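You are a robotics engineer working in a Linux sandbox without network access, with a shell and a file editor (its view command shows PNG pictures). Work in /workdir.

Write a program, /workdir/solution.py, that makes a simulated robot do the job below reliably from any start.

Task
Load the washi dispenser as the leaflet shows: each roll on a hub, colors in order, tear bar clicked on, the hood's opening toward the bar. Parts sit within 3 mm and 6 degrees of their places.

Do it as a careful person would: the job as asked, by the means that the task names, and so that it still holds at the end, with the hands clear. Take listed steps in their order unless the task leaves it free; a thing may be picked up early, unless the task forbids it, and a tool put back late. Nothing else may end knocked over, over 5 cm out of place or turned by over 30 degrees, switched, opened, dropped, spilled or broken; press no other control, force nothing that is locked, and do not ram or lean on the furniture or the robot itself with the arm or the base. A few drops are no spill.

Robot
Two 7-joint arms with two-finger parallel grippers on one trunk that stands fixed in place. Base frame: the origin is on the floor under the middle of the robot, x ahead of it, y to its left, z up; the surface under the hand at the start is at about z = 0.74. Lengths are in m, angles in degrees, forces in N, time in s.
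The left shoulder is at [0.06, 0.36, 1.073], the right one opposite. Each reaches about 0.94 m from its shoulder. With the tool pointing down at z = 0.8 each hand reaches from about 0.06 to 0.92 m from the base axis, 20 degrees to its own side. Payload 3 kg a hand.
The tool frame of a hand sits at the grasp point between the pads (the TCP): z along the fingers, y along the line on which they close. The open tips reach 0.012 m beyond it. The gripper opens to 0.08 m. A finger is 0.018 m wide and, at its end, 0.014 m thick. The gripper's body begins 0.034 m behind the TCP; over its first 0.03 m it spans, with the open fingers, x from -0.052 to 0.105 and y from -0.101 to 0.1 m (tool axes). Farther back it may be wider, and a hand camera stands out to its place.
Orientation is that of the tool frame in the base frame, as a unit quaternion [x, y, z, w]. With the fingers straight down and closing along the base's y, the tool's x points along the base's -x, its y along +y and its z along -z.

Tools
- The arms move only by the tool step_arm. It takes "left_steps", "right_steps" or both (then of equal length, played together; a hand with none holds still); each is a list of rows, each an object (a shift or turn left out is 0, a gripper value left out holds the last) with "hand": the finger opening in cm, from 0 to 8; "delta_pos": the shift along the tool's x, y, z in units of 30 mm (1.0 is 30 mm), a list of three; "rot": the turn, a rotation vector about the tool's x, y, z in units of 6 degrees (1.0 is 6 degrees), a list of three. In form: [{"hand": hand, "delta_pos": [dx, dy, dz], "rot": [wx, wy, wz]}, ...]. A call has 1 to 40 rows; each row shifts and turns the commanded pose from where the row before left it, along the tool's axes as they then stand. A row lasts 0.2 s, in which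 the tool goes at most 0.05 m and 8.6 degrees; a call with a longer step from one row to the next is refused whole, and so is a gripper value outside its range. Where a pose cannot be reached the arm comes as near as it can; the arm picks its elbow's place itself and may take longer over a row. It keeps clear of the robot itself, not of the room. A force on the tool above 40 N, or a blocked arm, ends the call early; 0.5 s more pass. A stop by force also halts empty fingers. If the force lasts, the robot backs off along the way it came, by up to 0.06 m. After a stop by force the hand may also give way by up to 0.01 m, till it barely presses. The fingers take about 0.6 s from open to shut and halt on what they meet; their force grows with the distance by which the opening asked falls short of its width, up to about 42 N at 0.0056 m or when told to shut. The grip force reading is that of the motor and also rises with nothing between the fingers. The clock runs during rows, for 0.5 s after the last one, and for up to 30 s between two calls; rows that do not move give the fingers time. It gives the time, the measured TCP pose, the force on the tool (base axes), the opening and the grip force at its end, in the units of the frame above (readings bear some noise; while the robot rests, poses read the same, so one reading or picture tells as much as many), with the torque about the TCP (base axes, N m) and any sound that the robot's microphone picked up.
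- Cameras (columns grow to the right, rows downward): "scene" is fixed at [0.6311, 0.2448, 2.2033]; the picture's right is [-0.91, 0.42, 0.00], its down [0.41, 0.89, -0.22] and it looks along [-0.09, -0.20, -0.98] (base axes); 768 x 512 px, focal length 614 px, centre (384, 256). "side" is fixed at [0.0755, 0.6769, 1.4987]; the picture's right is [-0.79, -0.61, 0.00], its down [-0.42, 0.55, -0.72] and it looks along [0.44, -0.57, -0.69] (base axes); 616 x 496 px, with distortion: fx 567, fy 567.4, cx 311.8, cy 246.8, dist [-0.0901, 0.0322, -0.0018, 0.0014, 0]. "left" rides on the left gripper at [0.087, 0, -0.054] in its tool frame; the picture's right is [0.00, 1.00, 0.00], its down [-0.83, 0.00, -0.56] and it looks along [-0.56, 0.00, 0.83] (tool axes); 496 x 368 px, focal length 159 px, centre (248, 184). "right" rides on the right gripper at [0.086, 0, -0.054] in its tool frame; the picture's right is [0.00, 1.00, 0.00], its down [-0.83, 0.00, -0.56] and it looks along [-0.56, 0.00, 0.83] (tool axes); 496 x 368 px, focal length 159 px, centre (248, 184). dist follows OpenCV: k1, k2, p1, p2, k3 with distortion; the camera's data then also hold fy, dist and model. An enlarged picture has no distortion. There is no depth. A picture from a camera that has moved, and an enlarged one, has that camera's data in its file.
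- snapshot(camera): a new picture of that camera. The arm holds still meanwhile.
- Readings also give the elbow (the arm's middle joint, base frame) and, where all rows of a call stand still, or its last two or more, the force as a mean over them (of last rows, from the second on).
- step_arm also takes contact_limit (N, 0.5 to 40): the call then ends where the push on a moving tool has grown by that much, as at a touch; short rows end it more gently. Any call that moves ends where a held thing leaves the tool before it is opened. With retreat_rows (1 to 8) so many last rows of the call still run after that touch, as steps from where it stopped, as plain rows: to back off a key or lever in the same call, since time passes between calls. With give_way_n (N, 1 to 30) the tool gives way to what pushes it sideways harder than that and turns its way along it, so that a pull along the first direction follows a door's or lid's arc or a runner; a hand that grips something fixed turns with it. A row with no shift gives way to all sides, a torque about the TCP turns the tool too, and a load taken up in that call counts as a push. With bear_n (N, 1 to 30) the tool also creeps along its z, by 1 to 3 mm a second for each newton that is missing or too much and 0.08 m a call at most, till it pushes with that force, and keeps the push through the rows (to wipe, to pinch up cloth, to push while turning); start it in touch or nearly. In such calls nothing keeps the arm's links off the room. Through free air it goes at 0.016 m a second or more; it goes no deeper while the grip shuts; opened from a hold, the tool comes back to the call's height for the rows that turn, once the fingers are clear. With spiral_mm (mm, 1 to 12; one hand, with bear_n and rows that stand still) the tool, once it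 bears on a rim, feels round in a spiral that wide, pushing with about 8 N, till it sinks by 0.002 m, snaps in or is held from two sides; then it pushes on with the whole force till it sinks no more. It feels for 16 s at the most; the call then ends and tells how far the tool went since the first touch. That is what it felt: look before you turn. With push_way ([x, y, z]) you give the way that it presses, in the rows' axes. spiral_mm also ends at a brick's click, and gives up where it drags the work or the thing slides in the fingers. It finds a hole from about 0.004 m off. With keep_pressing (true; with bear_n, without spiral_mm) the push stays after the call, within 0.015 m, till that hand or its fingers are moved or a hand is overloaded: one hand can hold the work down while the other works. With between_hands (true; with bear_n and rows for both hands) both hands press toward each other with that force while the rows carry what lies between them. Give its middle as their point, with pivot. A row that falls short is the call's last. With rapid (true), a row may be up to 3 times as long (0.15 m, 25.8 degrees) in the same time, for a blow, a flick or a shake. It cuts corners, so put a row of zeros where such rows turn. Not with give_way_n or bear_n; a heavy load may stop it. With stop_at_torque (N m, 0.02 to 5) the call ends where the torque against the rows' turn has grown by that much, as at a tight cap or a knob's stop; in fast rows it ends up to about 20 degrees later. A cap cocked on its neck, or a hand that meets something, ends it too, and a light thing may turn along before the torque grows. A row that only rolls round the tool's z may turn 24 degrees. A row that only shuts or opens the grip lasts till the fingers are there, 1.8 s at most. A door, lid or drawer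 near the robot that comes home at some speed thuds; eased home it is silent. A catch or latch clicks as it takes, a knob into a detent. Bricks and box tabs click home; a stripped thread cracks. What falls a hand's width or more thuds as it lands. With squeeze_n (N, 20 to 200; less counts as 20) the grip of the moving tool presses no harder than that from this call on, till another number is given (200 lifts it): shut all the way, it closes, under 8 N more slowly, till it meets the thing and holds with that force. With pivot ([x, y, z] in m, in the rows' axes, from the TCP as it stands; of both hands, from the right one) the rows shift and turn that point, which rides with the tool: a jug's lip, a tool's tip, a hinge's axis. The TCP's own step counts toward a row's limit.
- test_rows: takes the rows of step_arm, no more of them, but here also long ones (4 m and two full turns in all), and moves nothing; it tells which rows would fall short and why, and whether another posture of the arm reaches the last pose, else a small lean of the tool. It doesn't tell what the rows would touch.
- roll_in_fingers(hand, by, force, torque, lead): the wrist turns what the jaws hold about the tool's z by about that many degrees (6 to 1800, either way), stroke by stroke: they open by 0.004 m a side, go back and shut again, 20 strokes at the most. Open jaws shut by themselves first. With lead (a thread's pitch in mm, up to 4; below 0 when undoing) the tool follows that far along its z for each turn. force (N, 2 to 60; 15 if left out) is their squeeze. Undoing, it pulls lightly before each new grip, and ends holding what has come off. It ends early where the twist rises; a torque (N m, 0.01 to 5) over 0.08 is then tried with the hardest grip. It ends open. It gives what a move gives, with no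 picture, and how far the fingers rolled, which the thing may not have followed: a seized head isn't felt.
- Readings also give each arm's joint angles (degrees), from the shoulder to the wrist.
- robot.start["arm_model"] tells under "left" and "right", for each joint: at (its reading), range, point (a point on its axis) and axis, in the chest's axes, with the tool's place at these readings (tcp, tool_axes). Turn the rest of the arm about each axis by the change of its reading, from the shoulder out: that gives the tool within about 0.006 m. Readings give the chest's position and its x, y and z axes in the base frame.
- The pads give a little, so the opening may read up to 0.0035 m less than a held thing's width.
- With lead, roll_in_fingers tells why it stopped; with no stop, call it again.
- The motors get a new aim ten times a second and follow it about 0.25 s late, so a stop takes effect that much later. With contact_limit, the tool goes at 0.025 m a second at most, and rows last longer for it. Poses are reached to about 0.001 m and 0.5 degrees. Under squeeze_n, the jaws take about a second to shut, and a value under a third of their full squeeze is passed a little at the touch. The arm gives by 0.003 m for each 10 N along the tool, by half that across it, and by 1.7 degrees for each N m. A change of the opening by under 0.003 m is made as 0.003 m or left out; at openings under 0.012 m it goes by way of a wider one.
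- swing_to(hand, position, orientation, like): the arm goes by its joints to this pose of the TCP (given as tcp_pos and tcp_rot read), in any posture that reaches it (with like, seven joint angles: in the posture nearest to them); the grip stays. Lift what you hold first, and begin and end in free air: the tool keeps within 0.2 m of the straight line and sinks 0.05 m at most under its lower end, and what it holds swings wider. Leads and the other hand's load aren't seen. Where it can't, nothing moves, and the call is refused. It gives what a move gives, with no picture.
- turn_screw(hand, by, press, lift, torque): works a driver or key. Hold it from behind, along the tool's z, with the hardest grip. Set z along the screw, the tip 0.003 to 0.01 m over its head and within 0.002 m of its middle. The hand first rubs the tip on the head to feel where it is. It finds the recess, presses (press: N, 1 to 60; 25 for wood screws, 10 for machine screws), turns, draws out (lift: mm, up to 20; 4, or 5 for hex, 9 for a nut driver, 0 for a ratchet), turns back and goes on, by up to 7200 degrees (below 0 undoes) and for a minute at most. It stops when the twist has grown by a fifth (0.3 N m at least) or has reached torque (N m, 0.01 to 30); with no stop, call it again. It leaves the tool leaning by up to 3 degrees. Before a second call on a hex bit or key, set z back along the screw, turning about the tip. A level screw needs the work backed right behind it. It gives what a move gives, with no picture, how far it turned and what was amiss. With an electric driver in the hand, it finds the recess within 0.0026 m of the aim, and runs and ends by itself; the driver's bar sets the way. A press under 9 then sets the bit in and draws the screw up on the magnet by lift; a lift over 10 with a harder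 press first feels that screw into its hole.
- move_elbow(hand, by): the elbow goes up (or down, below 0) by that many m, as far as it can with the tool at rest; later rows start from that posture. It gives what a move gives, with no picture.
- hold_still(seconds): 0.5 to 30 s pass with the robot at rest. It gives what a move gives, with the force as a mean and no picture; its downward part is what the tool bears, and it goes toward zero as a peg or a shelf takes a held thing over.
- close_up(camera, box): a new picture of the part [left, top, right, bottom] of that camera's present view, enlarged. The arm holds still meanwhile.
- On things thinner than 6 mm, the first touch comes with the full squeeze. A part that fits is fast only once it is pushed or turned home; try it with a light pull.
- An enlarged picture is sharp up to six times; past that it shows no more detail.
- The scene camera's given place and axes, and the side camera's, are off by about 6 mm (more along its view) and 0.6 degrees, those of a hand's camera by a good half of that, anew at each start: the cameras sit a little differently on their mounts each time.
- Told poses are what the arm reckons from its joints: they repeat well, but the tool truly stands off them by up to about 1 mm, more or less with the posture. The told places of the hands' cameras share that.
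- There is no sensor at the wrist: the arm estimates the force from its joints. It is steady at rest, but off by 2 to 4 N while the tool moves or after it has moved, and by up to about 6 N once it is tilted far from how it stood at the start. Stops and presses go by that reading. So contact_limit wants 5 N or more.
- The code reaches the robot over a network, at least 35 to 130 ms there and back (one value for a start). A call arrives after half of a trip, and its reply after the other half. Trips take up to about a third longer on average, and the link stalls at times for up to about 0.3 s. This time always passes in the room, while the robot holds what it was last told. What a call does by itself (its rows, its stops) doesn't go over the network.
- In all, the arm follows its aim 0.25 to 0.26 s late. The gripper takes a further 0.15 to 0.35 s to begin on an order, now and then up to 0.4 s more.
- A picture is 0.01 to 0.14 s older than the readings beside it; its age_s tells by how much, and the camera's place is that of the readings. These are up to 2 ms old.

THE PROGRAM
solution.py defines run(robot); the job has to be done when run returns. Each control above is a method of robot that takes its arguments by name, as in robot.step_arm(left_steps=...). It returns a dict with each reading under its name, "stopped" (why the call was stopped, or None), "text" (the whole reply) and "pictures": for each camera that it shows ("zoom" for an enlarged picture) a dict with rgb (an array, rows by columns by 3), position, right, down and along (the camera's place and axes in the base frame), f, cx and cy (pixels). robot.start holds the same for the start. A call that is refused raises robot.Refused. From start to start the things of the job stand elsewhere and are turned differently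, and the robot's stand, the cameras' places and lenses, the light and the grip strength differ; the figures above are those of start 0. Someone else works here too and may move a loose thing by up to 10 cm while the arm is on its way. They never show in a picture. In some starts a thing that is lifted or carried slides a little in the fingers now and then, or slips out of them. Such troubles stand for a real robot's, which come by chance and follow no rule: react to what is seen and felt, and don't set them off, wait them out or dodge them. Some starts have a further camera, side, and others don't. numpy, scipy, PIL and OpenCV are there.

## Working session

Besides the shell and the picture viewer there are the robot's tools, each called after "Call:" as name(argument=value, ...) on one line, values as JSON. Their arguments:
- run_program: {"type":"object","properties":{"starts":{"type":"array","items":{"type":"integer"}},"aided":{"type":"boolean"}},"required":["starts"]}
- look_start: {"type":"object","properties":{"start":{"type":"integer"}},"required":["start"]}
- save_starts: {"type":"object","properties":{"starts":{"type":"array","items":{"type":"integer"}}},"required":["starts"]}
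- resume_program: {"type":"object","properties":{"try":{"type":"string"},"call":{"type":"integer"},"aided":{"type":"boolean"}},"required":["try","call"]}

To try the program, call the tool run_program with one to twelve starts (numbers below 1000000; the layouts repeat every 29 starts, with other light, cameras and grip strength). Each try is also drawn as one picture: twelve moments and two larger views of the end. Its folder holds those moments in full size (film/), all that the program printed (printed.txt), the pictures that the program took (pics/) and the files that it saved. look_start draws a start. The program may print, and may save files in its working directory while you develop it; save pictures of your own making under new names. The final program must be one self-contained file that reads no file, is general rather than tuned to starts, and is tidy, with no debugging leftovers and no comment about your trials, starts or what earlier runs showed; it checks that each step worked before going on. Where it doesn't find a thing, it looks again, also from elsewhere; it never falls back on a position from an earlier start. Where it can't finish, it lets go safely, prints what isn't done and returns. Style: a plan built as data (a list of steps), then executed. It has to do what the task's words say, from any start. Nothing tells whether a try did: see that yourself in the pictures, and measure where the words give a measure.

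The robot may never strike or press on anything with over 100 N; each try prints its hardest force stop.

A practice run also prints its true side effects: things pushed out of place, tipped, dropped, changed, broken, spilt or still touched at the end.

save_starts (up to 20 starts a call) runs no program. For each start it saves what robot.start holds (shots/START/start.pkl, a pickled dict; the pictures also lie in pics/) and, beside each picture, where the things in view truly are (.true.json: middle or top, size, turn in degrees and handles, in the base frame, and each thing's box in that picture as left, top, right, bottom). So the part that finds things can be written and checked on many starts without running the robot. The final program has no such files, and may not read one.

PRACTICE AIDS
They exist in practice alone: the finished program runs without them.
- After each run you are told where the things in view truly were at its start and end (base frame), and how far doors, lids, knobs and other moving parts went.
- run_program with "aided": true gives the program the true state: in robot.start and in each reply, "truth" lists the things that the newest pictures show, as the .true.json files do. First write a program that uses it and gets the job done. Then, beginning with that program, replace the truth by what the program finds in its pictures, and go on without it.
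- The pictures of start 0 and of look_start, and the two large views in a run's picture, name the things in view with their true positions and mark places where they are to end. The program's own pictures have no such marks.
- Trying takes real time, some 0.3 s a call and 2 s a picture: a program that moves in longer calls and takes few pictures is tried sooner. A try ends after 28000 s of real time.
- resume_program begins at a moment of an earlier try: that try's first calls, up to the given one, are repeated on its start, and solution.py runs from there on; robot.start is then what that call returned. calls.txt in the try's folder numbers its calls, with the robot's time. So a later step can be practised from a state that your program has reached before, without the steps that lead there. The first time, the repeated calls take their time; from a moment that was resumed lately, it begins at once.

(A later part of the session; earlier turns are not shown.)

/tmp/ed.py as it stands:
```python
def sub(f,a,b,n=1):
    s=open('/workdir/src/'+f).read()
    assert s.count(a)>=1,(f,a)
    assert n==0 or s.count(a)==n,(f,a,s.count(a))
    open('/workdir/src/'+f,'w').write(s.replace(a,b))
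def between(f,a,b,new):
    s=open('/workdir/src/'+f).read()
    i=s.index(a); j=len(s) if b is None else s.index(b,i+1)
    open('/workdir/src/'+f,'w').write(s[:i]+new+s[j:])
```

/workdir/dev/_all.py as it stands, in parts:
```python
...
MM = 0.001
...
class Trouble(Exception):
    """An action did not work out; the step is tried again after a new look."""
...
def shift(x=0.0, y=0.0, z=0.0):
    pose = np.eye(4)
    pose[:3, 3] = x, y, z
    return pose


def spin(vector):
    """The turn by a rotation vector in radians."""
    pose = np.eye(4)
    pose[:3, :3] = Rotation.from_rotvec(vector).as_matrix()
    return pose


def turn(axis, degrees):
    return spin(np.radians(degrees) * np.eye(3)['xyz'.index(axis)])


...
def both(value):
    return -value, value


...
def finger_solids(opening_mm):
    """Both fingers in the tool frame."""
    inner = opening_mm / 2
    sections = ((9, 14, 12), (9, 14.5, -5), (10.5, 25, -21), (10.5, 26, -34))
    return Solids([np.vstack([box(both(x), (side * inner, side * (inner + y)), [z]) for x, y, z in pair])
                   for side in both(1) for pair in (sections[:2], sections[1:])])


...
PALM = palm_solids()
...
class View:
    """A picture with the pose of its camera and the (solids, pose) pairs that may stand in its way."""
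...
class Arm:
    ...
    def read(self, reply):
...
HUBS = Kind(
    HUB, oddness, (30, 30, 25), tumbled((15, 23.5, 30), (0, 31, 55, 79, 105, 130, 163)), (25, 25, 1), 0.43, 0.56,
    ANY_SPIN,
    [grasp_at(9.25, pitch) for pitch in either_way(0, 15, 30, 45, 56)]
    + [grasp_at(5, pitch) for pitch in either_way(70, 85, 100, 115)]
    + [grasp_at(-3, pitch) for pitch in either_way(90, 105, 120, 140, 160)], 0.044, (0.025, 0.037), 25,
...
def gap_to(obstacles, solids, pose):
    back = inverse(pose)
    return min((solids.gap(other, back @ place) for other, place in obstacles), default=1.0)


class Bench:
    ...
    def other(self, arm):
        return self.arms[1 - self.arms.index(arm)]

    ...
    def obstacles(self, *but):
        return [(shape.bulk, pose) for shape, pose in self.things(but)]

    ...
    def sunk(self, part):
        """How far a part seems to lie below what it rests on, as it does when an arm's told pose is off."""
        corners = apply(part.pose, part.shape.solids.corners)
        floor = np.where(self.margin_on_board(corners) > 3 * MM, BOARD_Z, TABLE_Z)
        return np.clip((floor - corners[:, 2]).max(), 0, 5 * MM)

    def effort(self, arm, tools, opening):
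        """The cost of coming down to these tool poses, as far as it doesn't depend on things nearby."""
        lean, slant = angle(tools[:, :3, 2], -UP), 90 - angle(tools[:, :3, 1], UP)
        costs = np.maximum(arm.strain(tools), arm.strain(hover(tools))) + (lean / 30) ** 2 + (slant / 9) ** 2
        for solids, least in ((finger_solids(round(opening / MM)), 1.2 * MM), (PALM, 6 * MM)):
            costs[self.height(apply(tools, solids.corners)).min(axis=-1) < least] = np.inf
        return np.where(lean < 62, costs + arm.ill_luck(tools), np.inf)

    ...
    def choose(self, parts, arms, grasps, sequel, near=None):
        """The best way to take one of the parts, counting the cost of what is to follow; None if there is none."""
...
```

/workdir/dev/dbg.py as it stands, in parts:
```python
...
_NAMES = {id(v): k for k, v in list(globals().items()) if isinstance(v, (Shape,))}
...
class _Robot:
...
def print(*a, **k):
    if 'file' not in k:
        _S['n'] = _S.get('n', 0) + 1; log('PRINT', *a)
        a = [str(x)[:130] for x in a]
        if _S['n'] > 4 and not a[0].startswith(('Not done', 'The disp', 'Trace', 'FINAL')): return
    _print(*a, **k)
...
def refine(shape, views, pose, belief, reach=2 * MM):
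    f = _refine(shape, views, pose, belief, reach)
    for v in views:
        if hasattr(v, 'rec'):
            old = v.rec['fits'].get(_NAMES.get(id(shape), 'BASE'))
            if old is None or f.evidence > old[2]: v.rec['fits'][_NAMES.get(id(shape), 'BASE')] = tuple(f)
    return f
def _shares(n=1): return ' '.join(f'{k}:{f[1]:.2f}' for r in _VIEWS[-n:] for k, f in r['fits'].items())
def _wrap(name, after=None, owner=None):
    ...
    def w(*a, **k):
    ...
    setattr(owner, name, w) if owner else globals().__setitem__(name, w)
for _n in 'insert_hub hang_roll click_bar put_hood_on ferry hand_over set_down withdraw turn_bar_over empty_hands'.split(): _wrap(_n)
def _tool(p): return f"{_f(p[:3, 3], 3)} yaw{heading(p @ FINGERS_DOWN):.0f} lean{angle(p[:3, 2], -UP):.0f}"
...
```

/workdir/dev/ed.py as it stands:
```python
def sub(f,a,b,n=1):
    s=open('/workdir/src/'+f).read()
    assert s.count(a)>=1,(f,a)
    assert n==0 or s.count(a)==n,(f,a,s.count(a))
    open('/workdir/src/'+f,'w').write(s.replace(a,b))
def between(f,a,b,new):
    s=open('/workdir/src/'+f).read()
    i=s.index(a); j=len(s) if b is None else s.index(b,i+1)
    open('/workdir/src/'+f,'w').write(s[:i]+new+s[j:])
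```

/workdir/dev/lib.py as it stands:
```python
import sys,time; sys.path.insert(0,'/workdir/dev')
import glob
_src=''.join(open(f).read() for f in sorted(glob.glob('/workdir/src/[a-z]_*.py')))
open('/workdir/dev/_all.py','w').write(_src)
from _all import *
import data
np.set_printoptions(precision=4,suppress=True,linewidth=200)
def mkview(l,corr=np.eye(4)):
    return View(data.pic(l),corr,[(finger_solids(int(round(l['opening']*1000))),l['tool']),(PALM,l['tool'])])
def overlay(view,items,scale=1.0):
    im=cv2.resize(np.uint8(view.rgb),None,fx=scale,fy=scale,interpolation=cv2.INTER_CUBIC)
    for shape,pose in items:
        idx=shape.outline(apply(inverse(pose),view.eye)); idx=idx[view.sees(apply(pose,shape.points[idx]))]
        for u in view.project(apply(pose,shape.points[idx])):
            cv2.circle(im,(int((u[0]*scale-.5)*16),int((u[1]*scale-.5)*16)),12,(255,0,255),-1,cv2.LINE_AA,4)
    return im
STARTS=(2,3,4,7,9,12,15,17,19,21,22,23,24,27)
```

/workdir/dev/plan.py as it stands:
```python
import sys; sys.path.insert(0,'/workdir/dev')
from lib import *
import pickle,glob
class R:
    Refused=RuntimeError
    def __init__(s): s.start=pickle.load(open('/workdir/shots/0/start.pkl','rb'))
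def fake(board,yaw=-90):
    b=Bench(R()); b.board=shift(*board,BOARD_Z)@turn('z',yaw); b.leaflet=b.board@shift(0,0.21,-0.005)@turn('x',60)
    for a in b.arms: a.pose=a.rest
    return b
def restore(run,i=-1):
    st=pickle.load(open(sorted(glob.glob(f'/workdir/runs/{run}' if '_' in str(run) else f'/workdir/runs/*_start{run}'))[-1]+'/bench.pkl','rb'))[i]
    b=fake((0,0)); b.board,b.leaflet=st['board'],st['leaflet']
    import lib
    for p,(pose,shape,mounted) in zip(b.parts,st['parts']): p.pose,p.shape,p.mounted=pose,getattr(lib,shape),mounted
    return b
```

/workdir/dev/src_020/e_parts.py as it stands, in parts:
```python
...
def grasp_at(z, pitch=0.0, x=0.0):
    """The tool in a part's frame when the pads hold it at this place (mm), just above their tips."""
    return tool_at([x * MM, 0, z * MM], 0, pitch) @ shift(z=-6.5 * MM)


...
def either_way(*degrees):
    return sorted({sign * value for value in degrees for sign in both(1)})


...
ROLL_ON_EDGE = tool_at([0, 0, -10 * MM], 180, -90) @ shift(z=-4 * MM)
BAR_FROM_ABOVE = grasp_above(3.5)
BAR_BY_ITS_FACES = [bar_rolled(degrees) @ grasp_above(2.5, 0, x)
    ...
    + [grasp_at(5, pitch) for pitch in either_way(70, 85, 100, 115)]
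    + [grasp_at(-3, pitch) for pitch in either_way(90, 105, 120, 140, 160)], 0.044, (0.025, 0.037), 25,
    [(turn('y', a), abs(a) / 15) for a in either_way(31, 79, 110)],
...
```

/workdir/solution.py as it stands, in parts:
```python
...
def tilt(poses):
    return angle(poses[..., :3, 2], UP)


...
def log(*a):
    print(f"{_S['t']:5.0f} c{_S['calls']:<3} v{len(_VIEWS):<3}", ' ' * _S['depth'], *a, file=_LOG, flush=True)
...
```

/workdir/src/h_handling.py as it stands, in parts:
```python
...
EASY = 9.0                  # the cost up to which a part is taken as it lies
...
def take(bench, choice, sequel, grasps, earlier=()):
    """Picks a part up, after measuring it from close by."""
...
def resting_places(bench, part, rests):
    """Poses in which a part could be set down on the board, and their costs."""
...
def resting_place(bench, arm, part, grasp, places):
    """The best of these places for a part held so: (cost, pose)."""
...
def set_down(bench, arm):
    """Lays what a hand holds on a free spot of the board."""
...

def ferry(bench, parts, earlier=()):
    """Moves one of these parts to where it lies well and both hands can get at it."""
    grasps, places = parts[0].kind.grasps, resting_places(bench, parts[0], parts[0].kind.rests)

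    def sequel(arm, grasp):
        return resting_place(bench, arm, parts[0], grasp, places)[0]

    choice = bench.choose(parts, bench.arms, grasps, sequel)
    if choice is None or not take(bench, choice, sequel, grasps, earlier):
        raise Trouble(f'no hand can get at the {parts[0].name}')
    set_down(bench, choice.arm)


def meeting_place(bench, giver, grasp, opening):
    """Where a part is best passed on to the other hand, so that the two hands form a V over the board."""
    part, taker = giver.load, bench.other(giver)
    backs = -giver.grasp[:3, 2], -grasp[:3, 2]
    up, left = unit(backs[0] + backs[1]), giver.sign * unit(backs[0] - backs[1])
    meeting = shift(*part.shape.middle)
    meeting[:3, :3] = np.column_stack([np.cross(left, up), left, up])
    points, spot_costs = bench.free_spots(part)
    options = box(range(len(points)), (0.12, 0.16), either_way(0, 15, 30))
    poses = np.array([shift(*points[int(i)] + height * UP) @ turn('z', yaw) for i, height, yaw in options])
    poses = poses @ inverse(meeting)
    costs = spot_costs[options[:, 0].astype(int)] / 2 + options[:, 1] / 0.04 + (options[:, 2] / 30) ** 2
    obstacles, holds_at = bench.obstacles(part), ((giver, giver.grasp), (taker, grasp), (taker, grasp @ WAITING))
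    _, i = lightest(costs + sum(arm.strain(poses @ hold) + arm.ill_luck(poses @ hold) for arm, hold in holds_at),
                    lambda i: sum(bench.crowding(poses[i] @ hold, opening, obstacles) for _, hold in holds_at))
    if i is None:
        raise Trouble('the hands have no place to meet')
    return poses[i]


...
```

View /tmp/s.png

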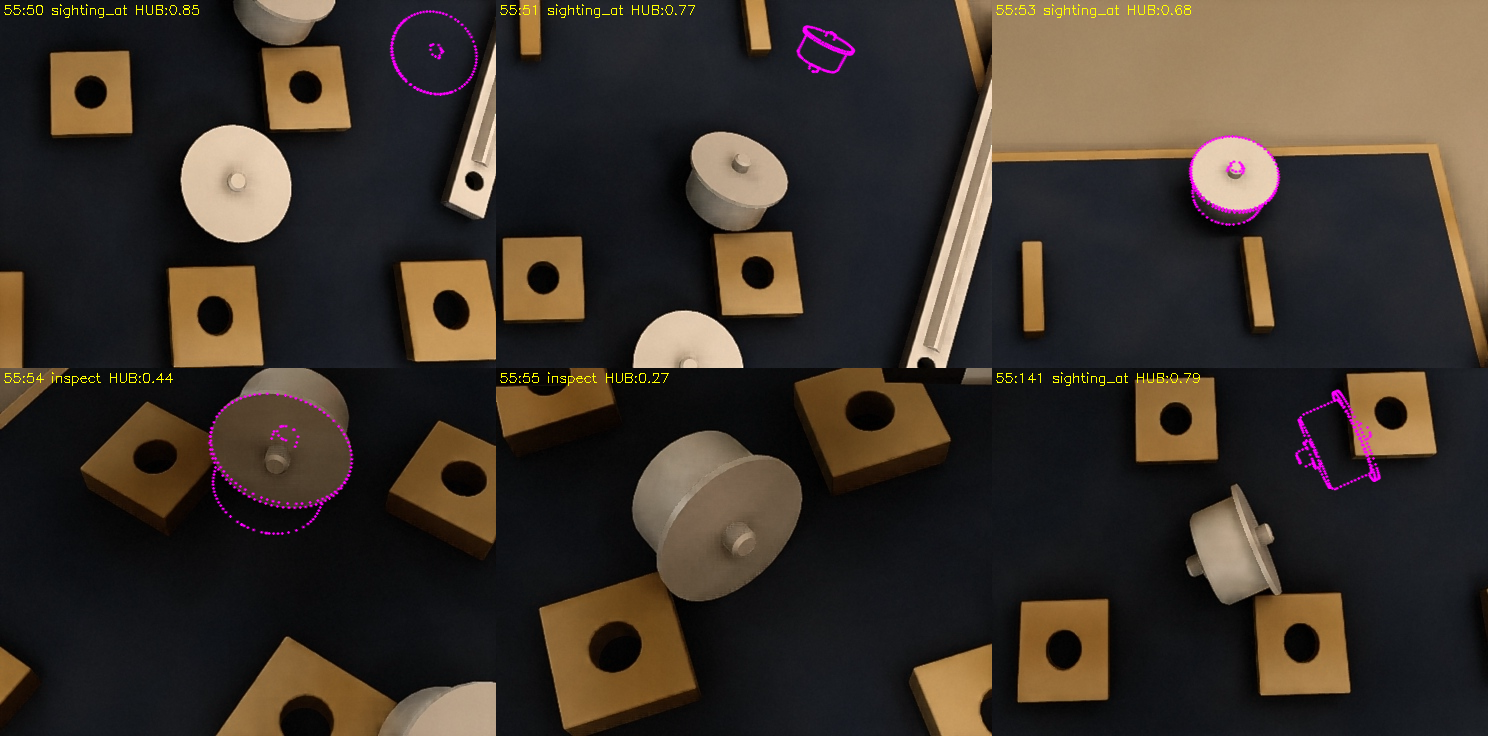

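```bash
cd /workdir; cat > /tmp/t.py <<'EOF'
import sys; sys.path.insert(0,'/workdir/dev')
from plan import *
b=restore('022_start55',-1)
hub=[h for h in b.hubs if h.pose is not None][0]
print(hub.pose, b.sunk(hub))
obs=b.obstacles(hub)
for arm in b.arms:
  for gi,g in enumerate(HUBS.grasps):
    tools=hub.pose@HUBS.spins@g
    e=b.effort(arm,tools,HUBS.opening); ok=np.flatnonzero(e<np.inf)
    if len(ok):
        G=[(round(gap_to(obs,finger_solids(44),tools[i])*1000,1),round(gap_to(obs,PALM,tools[i])*1000),round(e[i],1)) for i in ok]
        print(arm.side,gi,len(ok),max(G),min(G,key=lambda x:x[2]))
EOF
python /tmp/t.py
```

```text
[[ 0.9309 -0.0485  0.3619  0.6428]
 [ 0.3643  0.1928 -0.9111 -0.1705]
 [-0.0256  0.98    0.1971  0.765 ]
 [ 0.      0.      0.      1.    ]] 0.0
left 10 4 (np.float64(-1.3), 24, np.float64(0.6)) (np.float64(-1.3), 24, np.float64(0.6))
left 11 5 (np.float64(0.6), 41, np.float64(1.0)) (np.float64(-1.2), 40, np.float64(0.7))
left 14 1 (np.float64(-4.2), 34, np.float64(3.0)) (np.float64(-4.2), 34, np.float64(3.0))
left 16 2 (np.float64(-2.7), 14, np.float64(4.1)) (np.float64(-3.7), 13, np.float64(3.8))
left 20 3 (np.float64(-2.7), 20, np.float64(2.6)) (np.float64(-3.0), 22, np.float64(1.2))
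left 21 4 (np.float64(-1.7), 35, np.float64(0.2)) (np.float64(-1.7), 35, np.float64(0.2))
left 22 1 (np.float64(-4.7), 31, np.float64(3.2)) (np.float64(-4.7), 31, np.float64(3.2))
left 24 1 (np.float64(-3.9), 8, np.float64(3.6)) (np.float64(-3.9), 8, np.float64(3.6))
right 0 5 (np.float64(0.8), 28, np.float64(0.6)) (np.float64(0.8), 28, np.float64(0.6))
right 1 4 (np.float64(-0.2), 17, np.float64(1.3)) (np.float64(-0.2), 17, np.float64(1.3))
right 2 3 (np.float64(-1.2), 3, np.float64(2.7)) (np.float64(-1.2), 3, np.float64(2.7))
right 7 4 (np.float64(-0.2), 1, np.float64(1.3)) (np.float64(-0.2), 1, np.float64(1.3))
right 8 5 (np.float64(0.8), 16, np.float64(0.6)) (np.float64(0.8), 16, np.float64(0.6))
right 11 5 (np.float64(0.6), 41, np.float64(0.7)) (np.float64(0.6), 41, np.float64(0.7))
right 12 5 (np.float64(0.8), 39, np.float64(0.1)) (np.float64(0.8), 39, np.float64(0.1))
right 13 5 (np.float64(0.8), 35, np.float64(0.1)) (np.float64(0.8), 35, np.float64(0.1))
right 14 5 (np.float64(0.6), 37, np.float64(0.1)) (np.float64(0.6), 37, np.float64(0.1))
right 15 4 (np.float64(-1.3), 29, np.float64(0.5)) (np.float64(-1.3), 29, np.float64(0.5))
right 16 3 (np.float64(-2.7), 14, np.float64(1.5)) (np.float64(-2.7), 14, np.float64(1.5))
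right 21 3 (np.float64(-1.7), 35, np.float64(1.6)) (np.float64(-1.7), 35, np.float64(1.6))
right 22 4 (np.float64(-1.7), 35, np.float64(0.2)) (np.float64(-1.7), 35, np.float64(0.2))
right 23 3 (np.float64(-2.7), 22, np.float64(1.0)) (np.float64(-3.0), 24, np.float64(0.8))
right 24 2 (np.float64(-3.7), 8, np.float64(2.2)) (np.float64(-3.9), 8, np.float64(1.9))
```

```bash
cd /workdir; cat > /tmp/e.py <<'EOF'
import sys; sys.path.insert(0,'/workdir/dev')
from ed import *
sub('e_parts.py',"""    + [grasp_at(-3, pitch) for pitch in either_way(90, 105, 120, 140, 160)], 0.044,""","""    + [grasp_at(-3, pitch) for pitch in either_way(90, 105, 120, 140, 160)] + HUB_BY_ITS_AXLE, 0.044,""")
sub('e_parts.py',"BAR_FROM_ABOVE =","HUB_BY_ITS_AXLE = [turn('y', -90) @ turn('z', yaw) @ grasp_at(0) for yaw in both(90)]\nBAR_FROM_ABOVE =")
between('h_handling.py',"def ferry(","def meeting_place",'''def carry_off(bench, parts, earlier=()):
    """Moves one of these parts to where it lies well, by the very fingertips if need be; tells whether it could."""
    kind = parts[0].kind
    places = resting_places(bench, parts[0], kind.rests)

    def sequel(arm, grasp):
        return resting_place(bench, arm, parts[0], grasp, places)[0]

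    for shallower in 0, 2.5 * MM, 4.5 * MM:
        grasps = [grasp @ shift(z=-shallower) for grasp in kind.grasps]
        choice = bench.choose(parts, bench.arms, grasps, sequel)
        if choice is not None and take(bench, choice, sequel, grasps, earlier):
            set_down(bench, choice.arm)
            return True
    return False


def ferry(bench, parts, earlier=()):
    """Moves one of these parts to where both hands can get at it, or else what lies in its way."""
    def gap(other):
        return min(gap_to([(other.shape.bulk, other.pose)], part.shape.bulk, part.pose) for part in parts)

    if not carry_off(bench, parts, earlier):
        loose = [part for part in bench.parts if part.kind.grasps and part.pose is not None and not part.mounted]
        neighbours = sorted((part for part in loose if part not in parts and gap(part) < 0.07), key=gap)
        if not any(carry_off(bench, [part]) for part in neighbours):
            raise Trouble(f'no hand can get at the {parts[0].name}')


''')
EOF
python /tmp/e.py
python - <<'EOF'
s=open('/workdir/dev/dbg.py').read()
s=s.replace("v.rec['fits'][_NAMES.get(id(shape), 'BASE')] = tuple(f)","v.rec['fits'][_NAMES.get(id(shape), 'BASE')] = (getattr(v, 'frame', np.eye(4)) @ f.pose, f.share, f.evidence)")
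s=s.replace("def _shares(","_within = View.within\ndef _within2(v, axes):\n    w = _within(v, axes); w.frame = getattr(v, 'frame', np.eye(4)) @ axes; return w\nView.within = _within2\ndef _shares(")
s=s.replace("hang_roll click_bar","carry_off hang_roll click_bar") if 0 else s
open('/workdir/dev/dbg.py','w').write(s)
EOF
dev/build.sh; cat > /tmp/t.py <<'EOF'
import sys; sys.path.insert(0,'/workdir/dev')
from plan import *
b=restore('022_start55',-1)
hubs=[h for h in b.hubs if h.pose is not None]
places=resting_places(b,hubs[0],HUBS.rests)
sequel=lambda arm,g: resting_place(b,arm,hubs[0],g,places)[0]
for sh in 0,2.5,4.5:
  for name,G in (('all',HUBS.grasps),('axle',HUB_BY_ITS_AXLE),('old',HUBS.grasps[:-2])):
    c=b.choose(hubs,b.arms,[g@shift(z=-sh*MM) for g in G],sequel)
    print(sh,name,c and (round(c.cost,1),c.arm.side,(c.part.pose@c.spin@c.grasp)[:3,1:].round(3).T))
EOF
python /tmp/t.py
```

```text
1996 solution.py
0 all (np.float64(10.0), 'right', array([[ 0.362, -0.911,  0.197],
       [ 0.048, -0.193, -0.98 ],
       [ 0.642, -0.169,  0.771]]))
0 axle (np.float64(10.0), 'right', array([[ 0.362, -0.911,  0.197],
       [ 0.048, -0.193, -0.98 ],
       [ 0.642, -0.169,  0.771]]))
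0 old None
2.5 all (np.float64(6.5), 'right', array([[ 0.931,  0.364, -0.026],
       [-0.162,  0.35 , -0.923],
       [ 0.648, -0.182,  0.775]]))
2.5 axle (np.float64(10.0), 'right', array([[ 0.362, -0.911,  0.197],
       [ 0.048, -0.193, -0.98 ],
       [ 0.642, -0.169,  0.774]]))
2.5 old (np.float64(6.5), 'right', array([[ 0.931,  0.364, -0.026],
       [-0.162,  0.35 , -0.923],
       [ 0.648, -0.182,  0.775]]))
4.5 all (np.float64(5.8), 'right', array([[ 0.931,  0.364, -0.026],
       [-0.162,  0.35 , -0.923],
       [ 0.648, -0.183,  0.777]]))
4.5 axle (np.float64(10.1), 'right', array([[ 0.362, -0.911,  0.197],
       [ 0.048, -0.193, -0.98 ],
       [ 0.642, -0.168,  0.776]]))
4.5 old (np.float64(5.8), 'right', array([[ 0.931,  0.364, -0.026],
       [-0.162,  0.35 , -0.923],
       [ 0.648, -0.183,  0.777]]))
```

```bash
cd /workdir; cat > /tmp/e.py <<'EOF'
import sys; sys.path.insert(0,'/workdir/dev')
from ed import *
sub('h_handling.py','''    for shallower in 0, 2.5 * MM, 4.5 * MM:
        grasps = [grasp @ shift(z=-shallower) for grasp in kind.grasps]
        choice = bench.choose(parts, bench.arms, grasps, sequel)
        if choice is not None and take(''','''    shallow = [grasp @ shift(z=-3.5 * MM) for grasp in kind.grasps]
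    for grasps, limit in (kind.grasps, EASY), (kind.grasps + shallow, np.inf):
        choice = bench.choose(parts, bench.arms, grasps, sequel)
        if choice is not None and choice.cost < limit and take(''')
EOF
python /tmp/e.py; dev/build.sh; cat >> solution.py <<'EOF'
# experiment: ferry every hub that lies on its side by its axle first; ferry upright ones shallow
_ih = insert_hub
def insert_hub(bench, roll):
    for hub in bench.hubs:
        if hub.pose is not None and not hub.set_downs:
            keep = HUBS.grasps
            HUBS.grasps = HUB_BY_ITS_AXLE if tilt(hub.pose) > 60 else [g @ shift(z=-3.5 * MM) for g in keep[:-2]]
            try:
                log('EXP', tilt(hub.pose), carry_off(bench, [hub]))
            finally:
                HUBS.grasps = keep; hub.set_downs += (np.zeros(3),)
    raise SystemExit
EOF
```

```text
1996 solution.py
```

Call:
run_program(starts=[61,51], aided=true)

```text
start 61: the program ran to its end; ended at 239 s after 188 calls; force stops 1, the hardest at 40 N; side effects: none; picture: runs/023_start61/film.png
truly, at the start (base frame, m): dispenser base middle [0.475, -0.162, 0.773], turned -174.0 degrees; tape hub middle [0.617, -0.258, 0.763], turned -174.0 degrees; wide washi roll middle [0.54, 0.112, 0.757], turned -133.0 degrees; tape hub middle [0.533, -0.449, 0.763], turned -141.0 degrees; wide washi roll middle [0.345, 0.082, 0.756], turned -37.0 degrees; tape hub middle [0.439, -0.507, 0.755], turned -131.0 degrees; wide washi roll middle [0.367, -0.027, 0.757], turned -176.0 degrees; tape hub middle [0.317, -0.306, 0.754], turned -88.0 degrees; wide washi roll middle [0.385, 0.232, 0.757], turned 89.0 degrees; tape hub middle [0.442, -0.372, 0.763], turned -151.0 degrees; wide washi roll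 middle [0.655, 0.104, 0.756], turned -48.0 degrees; dispenser hood middle [0.522, 0.267, 0.785], turned 163.0 degrees; tear bar middle [0.381, -0.492, 0.756], turned -100.0 degrees; dispenser board middle [0.5, -0.1, 0.749], turned -90.0 degrees; dispenser leaflet middle [0.812, -0.114, 0.873], turned -92.0 degrees; burnisher middle [0.385, -0.79, 0.752], turned -86.0 degrees
truly, at the end (base frame, m): dispenser base middle [0.474, -0.162, 0.773], turned -175.0 degrees; tape hub middle [0.45, 0.061, 0.763], turned -120.0 degrees; wide washi roll middle [0.539, 0.112, 0.757], turned -133.0 degrees; tape hub middle [0.45, -0.039, 0.763], turned 174.0 degrees; wide washi roll middle [0.344, 0.083, 0.756], turned -37.0 degrees; tape hub middle [0.439, -0.507, 0.755], turned -131.0 degrees; wide washi roll middle [0.366, -0.026, 0.757], turned -176.0 degrees; tape hub middle [0.591, -0.03, 0.763], turned -162.0 degrees; wide washi roll middle [0.385, 0.233, 0.757], turned 89.0 degrees; tape hub middle [0.528, 0.001, 0.763], turned 62.0 degrees; wide washi roll middle [0.655, 0.104, 0.755], turned -48.0 degrees; dispenser hood middle [0.522, 0.267, 0.785], turned 163.0 degrees; tear bar middle [0.38, -0.492, 0.756], turned -99.0 degrees; dispenser board middle [0.499, -0.1, 0.749], turned -90.0 degrees
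put a hub into roll 1: the hub is not where it was

start 51: the program ran to its end; ended at 167 s after 129 calls; force stops 0; side effects: none; picture: runs/023_start51/film.png
truly, at the start (base frame, m): dispenser base middle [0.709, 0.01, 0.773], turned 27.0 degrees; tape hub middle [0.568, -0.017, 0.763], turned -10.0 degrees; wide washi roll middle [0.657, 0.327, 0.757], turned 94.0 degrees; tape hub middle [0.639, -0.363, 0.755], turned 177.0 degrees; wide washi roll middle [0.604, 0.179, 0.757], turned -134.0 degrees; tape hub middle [0.581, -0.316, 0.763], turned 162.0 degrees; wide washi roll middle [0.562, 0.085, 0.757], turned 178.0 degrees; tape hub middle [0.524, -0.222, 0.755], turned -73.0 degrees; wide washi roll middle [0.762, 0.212, 0.757], turned 110.0 degrees; tape hub middle [0.699, -0.324, 0.763], turned -135.0 degrees; wide washi roll middle [0.543, 0.418, 0.755], turned 71.0 degrees; dispenser hood middle [0.794, 0.37, 0.785], turned -47.0 degrees; tear bar middle [0.724, -0.233, 0.762], turned 15.0 degrees
truly, at the end (base frame, m): dispenser base middle [0.709, 0.01, 0.773], turned 27.0 degrees; tape hub middle [0.668, 0.11, 0.763], turned 25.0 degrees; wide washi roll middle [0.657, 0.327, 0.757], turned 94.0 degrees; tape hub middle [0.639, -0.363, 0.755], turned 177.0 degrees; wide washi roll middle [0.604, 0.179, 0.757], turned -134.0 degrees; tape hub middle [0.709, -0.089, 0.763], turned 165.0 degrees; wide washi roll middle [0.562, 0.085, 0.757], turned 178.0 degrees; tape hub middle [0.524, -0.222, 0.755], turned -73.0 degrees; wide washi roll middle [0.762, 0.212, 0.757], turned 110.0 degrees; tape hub middle [0.628, 0.07, 0.763], turned -158.0 degrees; wide washi roll middle [0.543, 0.418, 0.755], turned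 71.0 degrees; dispenser hood middle [0.794, 0.37, 0.785], turned -47.0 degrees; tear bar middle [0.724, -0.233, 0.762], turned 15.0 degrees; dispenser board middle [0.7, 0.05, 0.749], turned -90.0 degrees; dispenser leaflet middle [0.997, 0.019, 0.873], turned -80.0 degrees
```

```bash
cd /workdir; ls; ls runs | tail -30; grep -n -E "EXP|STOP" runs/023_start*/log.txt
```

```text
dev
dump.py
mont.py
pics
runs
shots
solution.py
src
start0
020_start4
020_start5
020_start6
020_start9
021_start31
021_start32
021_start36
021_start44
021_start45
021_start47
021_start48
021_start49
021_start50
021_start51
021_start52
021_start9
022_start37
022_start38
022_start39
022_start53
022_start55
022_start56
022_start57
022_start60
022_start61
022_start73
022_start79
022_start81
023_start51
023_start61
runs/023_start51/log.txt:47:  112 c90  v37   EXP 0.05901082942437773 True
runs/023_start51/log.txt:59:  144 c112 v40   EXP 0.373074130470792 True
runs/023_start51/log.txt:68:  164 c126 v42     STOP stopped in row 9 (right hand): the force on the tool changed by as much as was asked; the commanded pose now lies on the row's line, as far along as t
runs/023_start51/log.txt:71:  166 c129 v43   EXP 0.15947868479718733 True
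runs/023_start51/log.txt:74:  166 c129 v43   EXP 78.58933537877799 False
runs/023_start51/log.txt:77:  166 c129 v43   EXP 78.78723881817511 False
runs/023_start61/log.txt:47:  107 c84  v36   EXP 1.332237570205446 True
runs/023_start61/log.txt:58:  128 c99  v39   EXP 0.1717815814074416 True
runs/023_start61/log.txt:69:  156 c121 v42   EXP 0.20566277470234143 True
runs/023_start61/log.txt:72:  156 c121 v42   EXP 78.5279944440282 False
runs/023_start61/log.txt:78:  165 c128 v43    STOP stopped in row 6 (right hand): the force on the tool changed by as much as was asked; the commanded pose now lies on the row's line, as far along as t
runs/023_start61/log.txt:80:  169 c132 v43   STOP stopped in row 1 (right hand): the force on the tool passed its limit at 40 N (the readings are from after the stop); the commanded pose is now the me
```

```bash
cd /workdir; wc -l src/*; cat dev/build.sh; cat src/a_geometry.py src/b_shapes.py
```

```text
  127 src/a_geometry.py
  209 src/b_shapes.py
  324 src/c_vision.py
  171 src/d_arm.py
  101 src/e_parts.py
  191 src/f_bench.py
  295 src/g_finding.py
  244 src/h_handling.py
  226 src/i_job.py
 1888 total
#!/bin/sh
cd /workdir
if [ "$1" = final ]; then cat src/[a-z]_*.py > solution.py; else cat src/[a-z]_*.py dev/dbg.py > solution.py; fi
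python -c "import ast;ast.parse(open('solution.py').read())" && wc -l solution.py
"""Loads the washi dispenser as its leaflet shows.

Every part is found by fitting the edges of its known shape to the pictures of the two hand
cameras. Each roll gets its hub while it lies flat, is passed to the other hand to stand it
on edge, and is lowered into its bay; the tear bar and the hood follow.
Poses are 4 x 4 matrices in the robot's base frame, in metres; shapes are given in millimetres.
"""
import collections
import contextlib
import copy
import dataclasses
import functools
import itertools

import cv2
import numpy as np
from numpy.lib.stride_tricks import sliding_window_view
from scipy.ndimage import median_filter
from scipy.optimize import linear_sum_assignment
from scipy.spatial import ConvexHull
from scipy.spatial.transform import Rotation

MM = 0.001
TABLE_Z = 0.74
BOARD_Z = TABLE_Z + 9 * MM
UP = np.array([0.0, 0.0, 1.0])


class Trouble(Exception):
    """An action did not work out; the step is tried again after a new look."""


# ---------------------------------------------------------------- poses

def shift(x=0.0, y=0.0, z=0.0):
    pose = np.eye(4)
    pose[:3, 3] = x, y, z
    return pose


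def spin(vector):
    """The turn by a rotation vector in radians."""
    pose = np.eye(4)
    pose[:3, :3] = Rotation.from_rotvec(vector).as_matrix()
    return pose


def turn(axis, degrees):
    return spin(np.radians(degrees) * np.eye(3)['xyz'.index(axis)])


def turns(axis, *degrees):
    return np.array([turn(axis, a) for a in degrees])


def inverse(pose):
    return np.linalg.inv(pose)


def apply(pose, points):
    """Points carried by one pose, or by each pose of a stack."""
    points = np.asarray(points, float)
    origin = pose[..., :3, 3] if points.ndim == 1 else pose[..., None, :3, 3]
    return points @ np.swapaxes(pose[..., :3, :3], -1, -2) + origin


def unit(vectors):
    return vectors / np.maximum(np.linalg.norm(vectors, axis=-1, keepdims=True), 1e-12)


def wrap(degrees):
    return (degrees + 180) % 360 - 180


def ramp(values, low, high):
    return np.clip((values - low) / (high - low), 0, 1)


def angle(a, b):
    return np.degrees(np.arccos(np.clip(np.sum(unit(a) * unit(b), axis=-1), -1, 1)))


def swing(a, b):
    """The shortest turn that takes direction a to direction b."""
    return spin(unit(np.cross(a, b)) * np.radians(angle(a, b)))


def apart(a, b):
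    """Distance and angle between two poses."""
    turned = Rotation.from_matrix(a[:3, :3].T @ b[:3, :3]).magnitude()
    return np.linalg.norm(a[:3, 3] - b[:3, 3]), np.degrees(turned)


def moved(pose, change):
    """The pose shifted, and turned about its own origin, by six numbers in base axes."""
    result = spin(change[3:]) @ pose
    result[:3, 3] = pose[:3, 3] + change[:3]
    return result


def change_between(pose, goal):
    turned = Rotation.from_matrix(goal[:3, :3] @ pose[:3, :3].T).as_rotvec()
    return np.concatenate([goal[:3, 3] - pose[:3, 3], turned])


def heading(pose):
    return np.degrees(np.arctan2(pose[1, 0], pose[0, 0]))


def tilt(poses):
    return angle(poses[..., :3, 2], UP)


def on_board(pose):
    return shift(*pose[:2, 3], BOARD_Z) @ turn('z', heading(pose))


def raised(pose, height):
    return shift(z=height) @ pose


FINGERS_DOWN = turn('y', 180)


def tool_at(position, yaw=0.0, pitch=0.0):
    """Fingers down with the camera looking along yaw; a pitch above zero lifts the camera."""
    return shift(*position) @ turn('z', yaw) @ turn('y', pitch) @ FINGERS_DOWN


# ---------------------------------------------------------------- shapes

def box(xs, ys, zs):
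    return np.array(list(itertools.product(xs, ys, zs)), float)


def both(value):
    return -value, value


def ring(radius, z, x=0.0, y=0.0, sides=40):
    a = np.linspace(0, 2 * np.pi, sides + 1)
    return np.column_stack([x + radius * np.cos(a), y + radius * np.sin(a), np.full_like(a, z)])


def lathe(*profile, **place):
    """Corners of a turned solid, from (radius, z) pairs."""
    return np.vstack([ring(radius, z, **place)[1:] for radius, z in profile])


def frame(xs, ys, z):
    return box(xs, ys, [z])[[0, 1, 3, 2, 0]]


def edges_of(corners):
    """The edges of a convex solid: both ends and the normals of the two faces that meet there."""
    hull = ConvexHull(corners)
    for i, (triangle, neighbours) in enumerate(zip(hull.simplices, hull.neighbors)):
        for k, j in enumerate(neighbours):
            first, second = hull.equations[i, :3], hull.equations[j, :3]
            if j > i and first @ second < 0.9999:
                yield (*corners[np.delete(triangle, k)], first, second)


class Solids:
    """A union of convex solids, kept as the planes of their faces and as probes along their edges."""

    def __init__(self, solids):
        faces = [np.unique(ConvexHull(corners * MM).equations.round(6), axis=0) for corners in solids]
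        self.starts = np.cumsum([0] + [len(planes) for planes in faces[:-1]])
        self.normals, self.offsets = np.vstack(faces)[:, :3], np.vstack(faces)[:, 3]
        self.corners = np.vstack(solids) * MM
        self.probes = np.vstack([self.corners] + [np.linspace(a, b, 2 + int(np.linalg.norm(b - a) / 7))[1:-1] * MM
                                                  for corners in solids for a, b, _, _ in edges_of(corners)])
        self.low, self.high = self.corners.min(axis=0), self.corners.max(axis=0)
        self.middle = (self.low + self.high) / 2
        self.radius = np.linalg.norm(self.corners - self.middle, axis=1).max()

    def distance(self, points):
        """A lower bound of each point's distance; below zero inside."""
        return np.maximum.reduceat(points @ self.normals.T + self.offsets, self.starts, axis=-1).min(axis=-1)

    def gap(self, other, placed):
        """The distance to other solids that are placed so in the frame of these."""
        rough = np.linalg.norm(apply(placed, other.middle) - self.middle) - self.radius - other.radius
        if rough > 0.035:
            return rough
        return min(self.distance(apply(placed, other.probes)).min(),
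                   other.distance(apply(inverse(placed), self.probes)).min())

    def hide(self, points, eye):
        """Tells which points a solid hides from the eye."""
        hidden, ways, way = np.zeros(len(points), bool), unit(points - eye), self.middle - eye
        near = np.linalg.norm(np.cross(ways, way), axis=1) < self.radius
        at_point = points[near] @ self.normals.T + self.offsets + 0.15 * MM
        at_eye = self.normals @ eye + self.offsets + 0.15 * MM
        rate = at_eye - at_point
        crossing = -at_point / np.where(rate == 0, 1e-12, rate)
        enters = np.maximum.reduceat(np.where(rate < 0, crossing, 0), self.starts, axis=-1)
        leaves = np.minimum.reduceat(np.where(rate >= 0, crossing, 2), self.starts, axis=-1)
        hidden[near] = ((enters < leaves) & (leaves < 1)).any(axis=-1)
        return hidden


class Shape:
    """What a thing looks like (points along its edges) and the room it takes (its bulk)."""

    def __init__(self, solids, marks=(), bulk=None, step=2.5, turned=False):
        self.turned = turned
        self.solids = Solids(solids)
        self.bulk = Solids(bulk or solids)
        self.middle, self.radius = self.bulk.middle, self.bulk.radius
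        edges = [edge for corners in solids for edge in edges_of(corners)]
        edges += [(a, b, np.zeros(3), np.zeros(3)) for line in marks for a, b in zip(line, line[1:])]
        samples, due = [], 0.0
        for a, b, first, second in edges:
            due += min(np.linalg.norm(np.subtract(b, a)) / step, 30)
            count, due = int(due), due % 1
            samples += [[np.add(a, np.subtract(b, a) * (i + 0.5) / count) * MM,
                         unit(np.subtract(b, a, dtype=float)), first, second] for i in range(count)]
        samples = np.array(samples)
        points, _, first, second = np.swapaxes(samples, 0, 1)
        inside = [self.solids.distance(points + 0.1 * MM * way) < -0.01 * MM
                  for way in (first + second, first - second, second - first)]
        seam = ~inside[0] & (inside[1] | inside[2]) & (np.sum(first * second, axis=1) < 0.5)
        self.points, self.tangents, self.first, self.second = np.swapaxes(samples[~seam], 0, 1)
        self.sharp = np.sum(self.first * self.second, axis=1) < 0.7

    def surroundings(self, pose, margin):
        """The corners of a box that leaves this margin around the shape."""
        return apply(pose, box(*zip(self.bulk.low - margin, self.bulk.high + margin)))

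    def outline(self, eye):
        """The edge points that can be seen from a place in the shape's own frame."""
        facing = [np.sum((eye - self.points) * normals, axis=1) >= 0 for normals in (self.first, self.second)]
        index = np.flatnonzero(np.where(self.sharp, facing[0] | facing[1], facing[0] != facing[1]))
        return index[~self.solids.hide(self.points[index], eye)]


BAY_PITCH, AXLE_Y, AXLE_Z, BAY_COUNT = 32.55, 8.2, 39.5, 5
PEG_X, RAIL_Y, RAIL_Z, PLATE_Z = 72.1, -37.0, 25.5, 11.0
BAYS = [shift((i - BAY_COUNT // 2) * BAY_PITCH * MM, AXLE_Y * MM, AXLE_Z * MM) @ turn('y', 90) @ turn('z', 180)
        for i in range(BAY_COUNT)]
TAPE = lathe((23.05, -8.05), (23.05, 8.05))


@functools.lru_cache(maxsize=None)
def base_shape(*filled_bays):
    """Origin under the plate's middle, x along the row of bays, the tear bar's rail toward -y."""
    plate = box(both(96.9), both(45), (0, PLATE_Z))
    rail = box(both(81.9), np.add(RAIL_Y, both(5.8)), (PLATE_Z, RAIL_Z))
    horn = [(3.5, PLATE_Z), (18.0, PLATE_Z), (13.15, 44.8), (11.05, 48.8), (6.0, 48.8), (3.5, 44.8)]
    slot = np.add(AXLE_Y, both(3.5))
    posts = []
    for x in (np.arange(BAY_COUNT + 1) - BAY_COUNT / 2) * BAY_PITCH:
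        xs = np.add(x, both(5.33))
        posts += [np.vstack([box(xs, [AXLE_Y + side * y], [z]) for y, z in horn]) for side in both(1)]
        posts += [box(xs, slot, (PLATE_Z, 36.5)), box(np.add(x, both(0.95)), slot, (36.5, 45.7))]
    lugs = [box((side * 79.5, side * 86.7), np.add(AXLE_Y, both(26.1)), (PLATE_Z, 18.6)) for side in both(1)]
    pegs = [lathe((2.5, RAIL_Z), (2.5, 31.7), (1.4, 33.7), x=x, y=RAIL_Y, sides=12) for x in both(PEG_X)]
    rolls = [apply(BAYS[i], TAPE * MM) / MM for i in filled_bays]
    return Shape([plate, rail] + posts + lugs + pegs + rolls, bulk=[plate, rail, np.vstack(posts)] + pegs, step=3.0)


def hub_solids(lift=0.0):
    """Origin in the hub's middle, z along its axle toward the flange."""
    profiles = [[(17.55, 8.5), (17.55, 10.05)], [(13.4, -8), (14.57, -6.4), (14.57, 8.5)],
                [(5.1, -10), (5.1, -8)], [(2.3, -14.5), (3, -13.7), (3, 13.7), (2.3, 14.5)]]
    return [lathe(*profile) + [0, 0, lift] for profile in profiles]


def roll_shape(hub_lift=None):
    """A roll about its middle, bare or with a hub whose middle lies that far above its own."""
    bulk = [lathe((23.5, -8), (23.5, 8), sides=12)]
    marks = [ring(radius, z) for radius in (14.9, 16.5) for z in both(8.05)]
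    if hub_lift is None:
        return Shape([TAPE], marks, bulk, step=1.5, turned=True)
    return Shape([TAPE] + hub_solids(hub_lift), marks, bulk + [HUB_BULK + [0, 0, hub_lift]], step=1.5, turned=True)


def bar_shape():
    """Origin under the bar's middle, x along it."""
    body = box(both(82), both(6), (0, 9))
    ridge = np.vstack([box(both(66.2), both(3), [9]), box(both(66.2), [0], [12.3])])
    return Shape([body, ridge], [ring(2.95, z, x, sides=16) for x in both(PEG_X) for z in (0, 9)], step=0.6)


HOOD_X, HOOD_Y, HOOD_Z = 90.5, 30.0, 57.0


def hood_shape():
    """Origin under the hood's middle, x along it, the opening toward -y. Its far edges show too faintly to count."""
    return Shape([box(both(HOOD_X), both(HOOD_Y), (0, HOOD_Z)), box(both(21.4), both(5.9), (HOOD_Z, 72.5))], step=1.5)


BOARD_X, BOARD_Y = 380.0, 150.0


def board_shape():
    """Origin in the middle of the board's top, x toward the robot's right, with its nests and rests."""
    slab = box(both(BOARD_X), both(BOARD_Y), (-9, 0))
    nests = [box(np.add(x, both(15)), np.add(y, both(15)), (0, 9))
             for x, y in ((164, -96), (240, -96), (316, -96), (202, -26), (278, -26))]
    rests = [box(np.add(x, both(4.5)), np.add(80, both(20.5)), (0, 8)) for x in (201, 291)]
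    return Shape([slab] + nests + rests, [frame(both(375), both(145), 0)], nests + rests, step=8.0)


def leaflet_shape():
    """Origin in the middle of the sheet's foot, x to the right, y up the sheet, z toward the reader."""
    sheet = box(both(210), (0, 297), (-1, 0))
    marks = [frame(both(200), (8, 269), 0), frame(both(200), (94.5, 181.5), 0)[1:], box([0], (8, 269), [0]),
             frame((26.5, 174), (11.5, 79.5), 0)] + [box([x], (94.5, 269), [0]) for x in both(100)]
    stand = np.vstack([sheet, box(both(210), [100], [-175])])
    return Shape([sheet], marks, [stand], step=6.0)


@functools.lru_cache(maxsize=None)
def finger_solids(opening_mm):
    """Both fingers in the tool frame."""
    inner = opening_mm / 2
    sections = ((9, 14, 12), (9, 14.5, -5), (10.5, 25, -21), (10.5, 26, -34))
    return Solids([np.vstack([box(both(x), (side * inner, side * (inner + y)), [z]) for x, y, z in pair])
                   for side in both(1) for pair in (sections[:2], sections[1:])])


def palm_solids():
    """The rest of the gripper in the tool frame: its body, cable box, camera and wrist."""
    body, cable_box = box(both(23), both(103), (-34, -100)), box((-52, -20), both(16), (-45, -80))
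    camera = np.vstack([box([x], both(23), [z]) for x, z in ((95, -47), (108, -68), (80, -95), (20, -100), (20, -75))])
    return Solids([body, cable_box, camera, lathe((46, -105), (55, -230), sides=12)])


PALM = palm_solids()
HUB_BULK = lathe((2.3, -14.5), (14.6, -7), (17.6, 8.5), (17.6, 10), (2.3, 14.5), sides=12)
HUB = Shape(hub_solids(), bulk=[HUB_BULK], step=1.5, turned=True)
ROLL, ROLL_ON_HUB, ROLL_WITH_HUB_UP = roll_shape(), roll_shape(-0.5), roll_shape(6.5)
BASE, BAR, HOOD, BOARD, LEAFLET = base_shape(), bar_shape(), hood_shape(), board_shape(), leaflet_shape()
```

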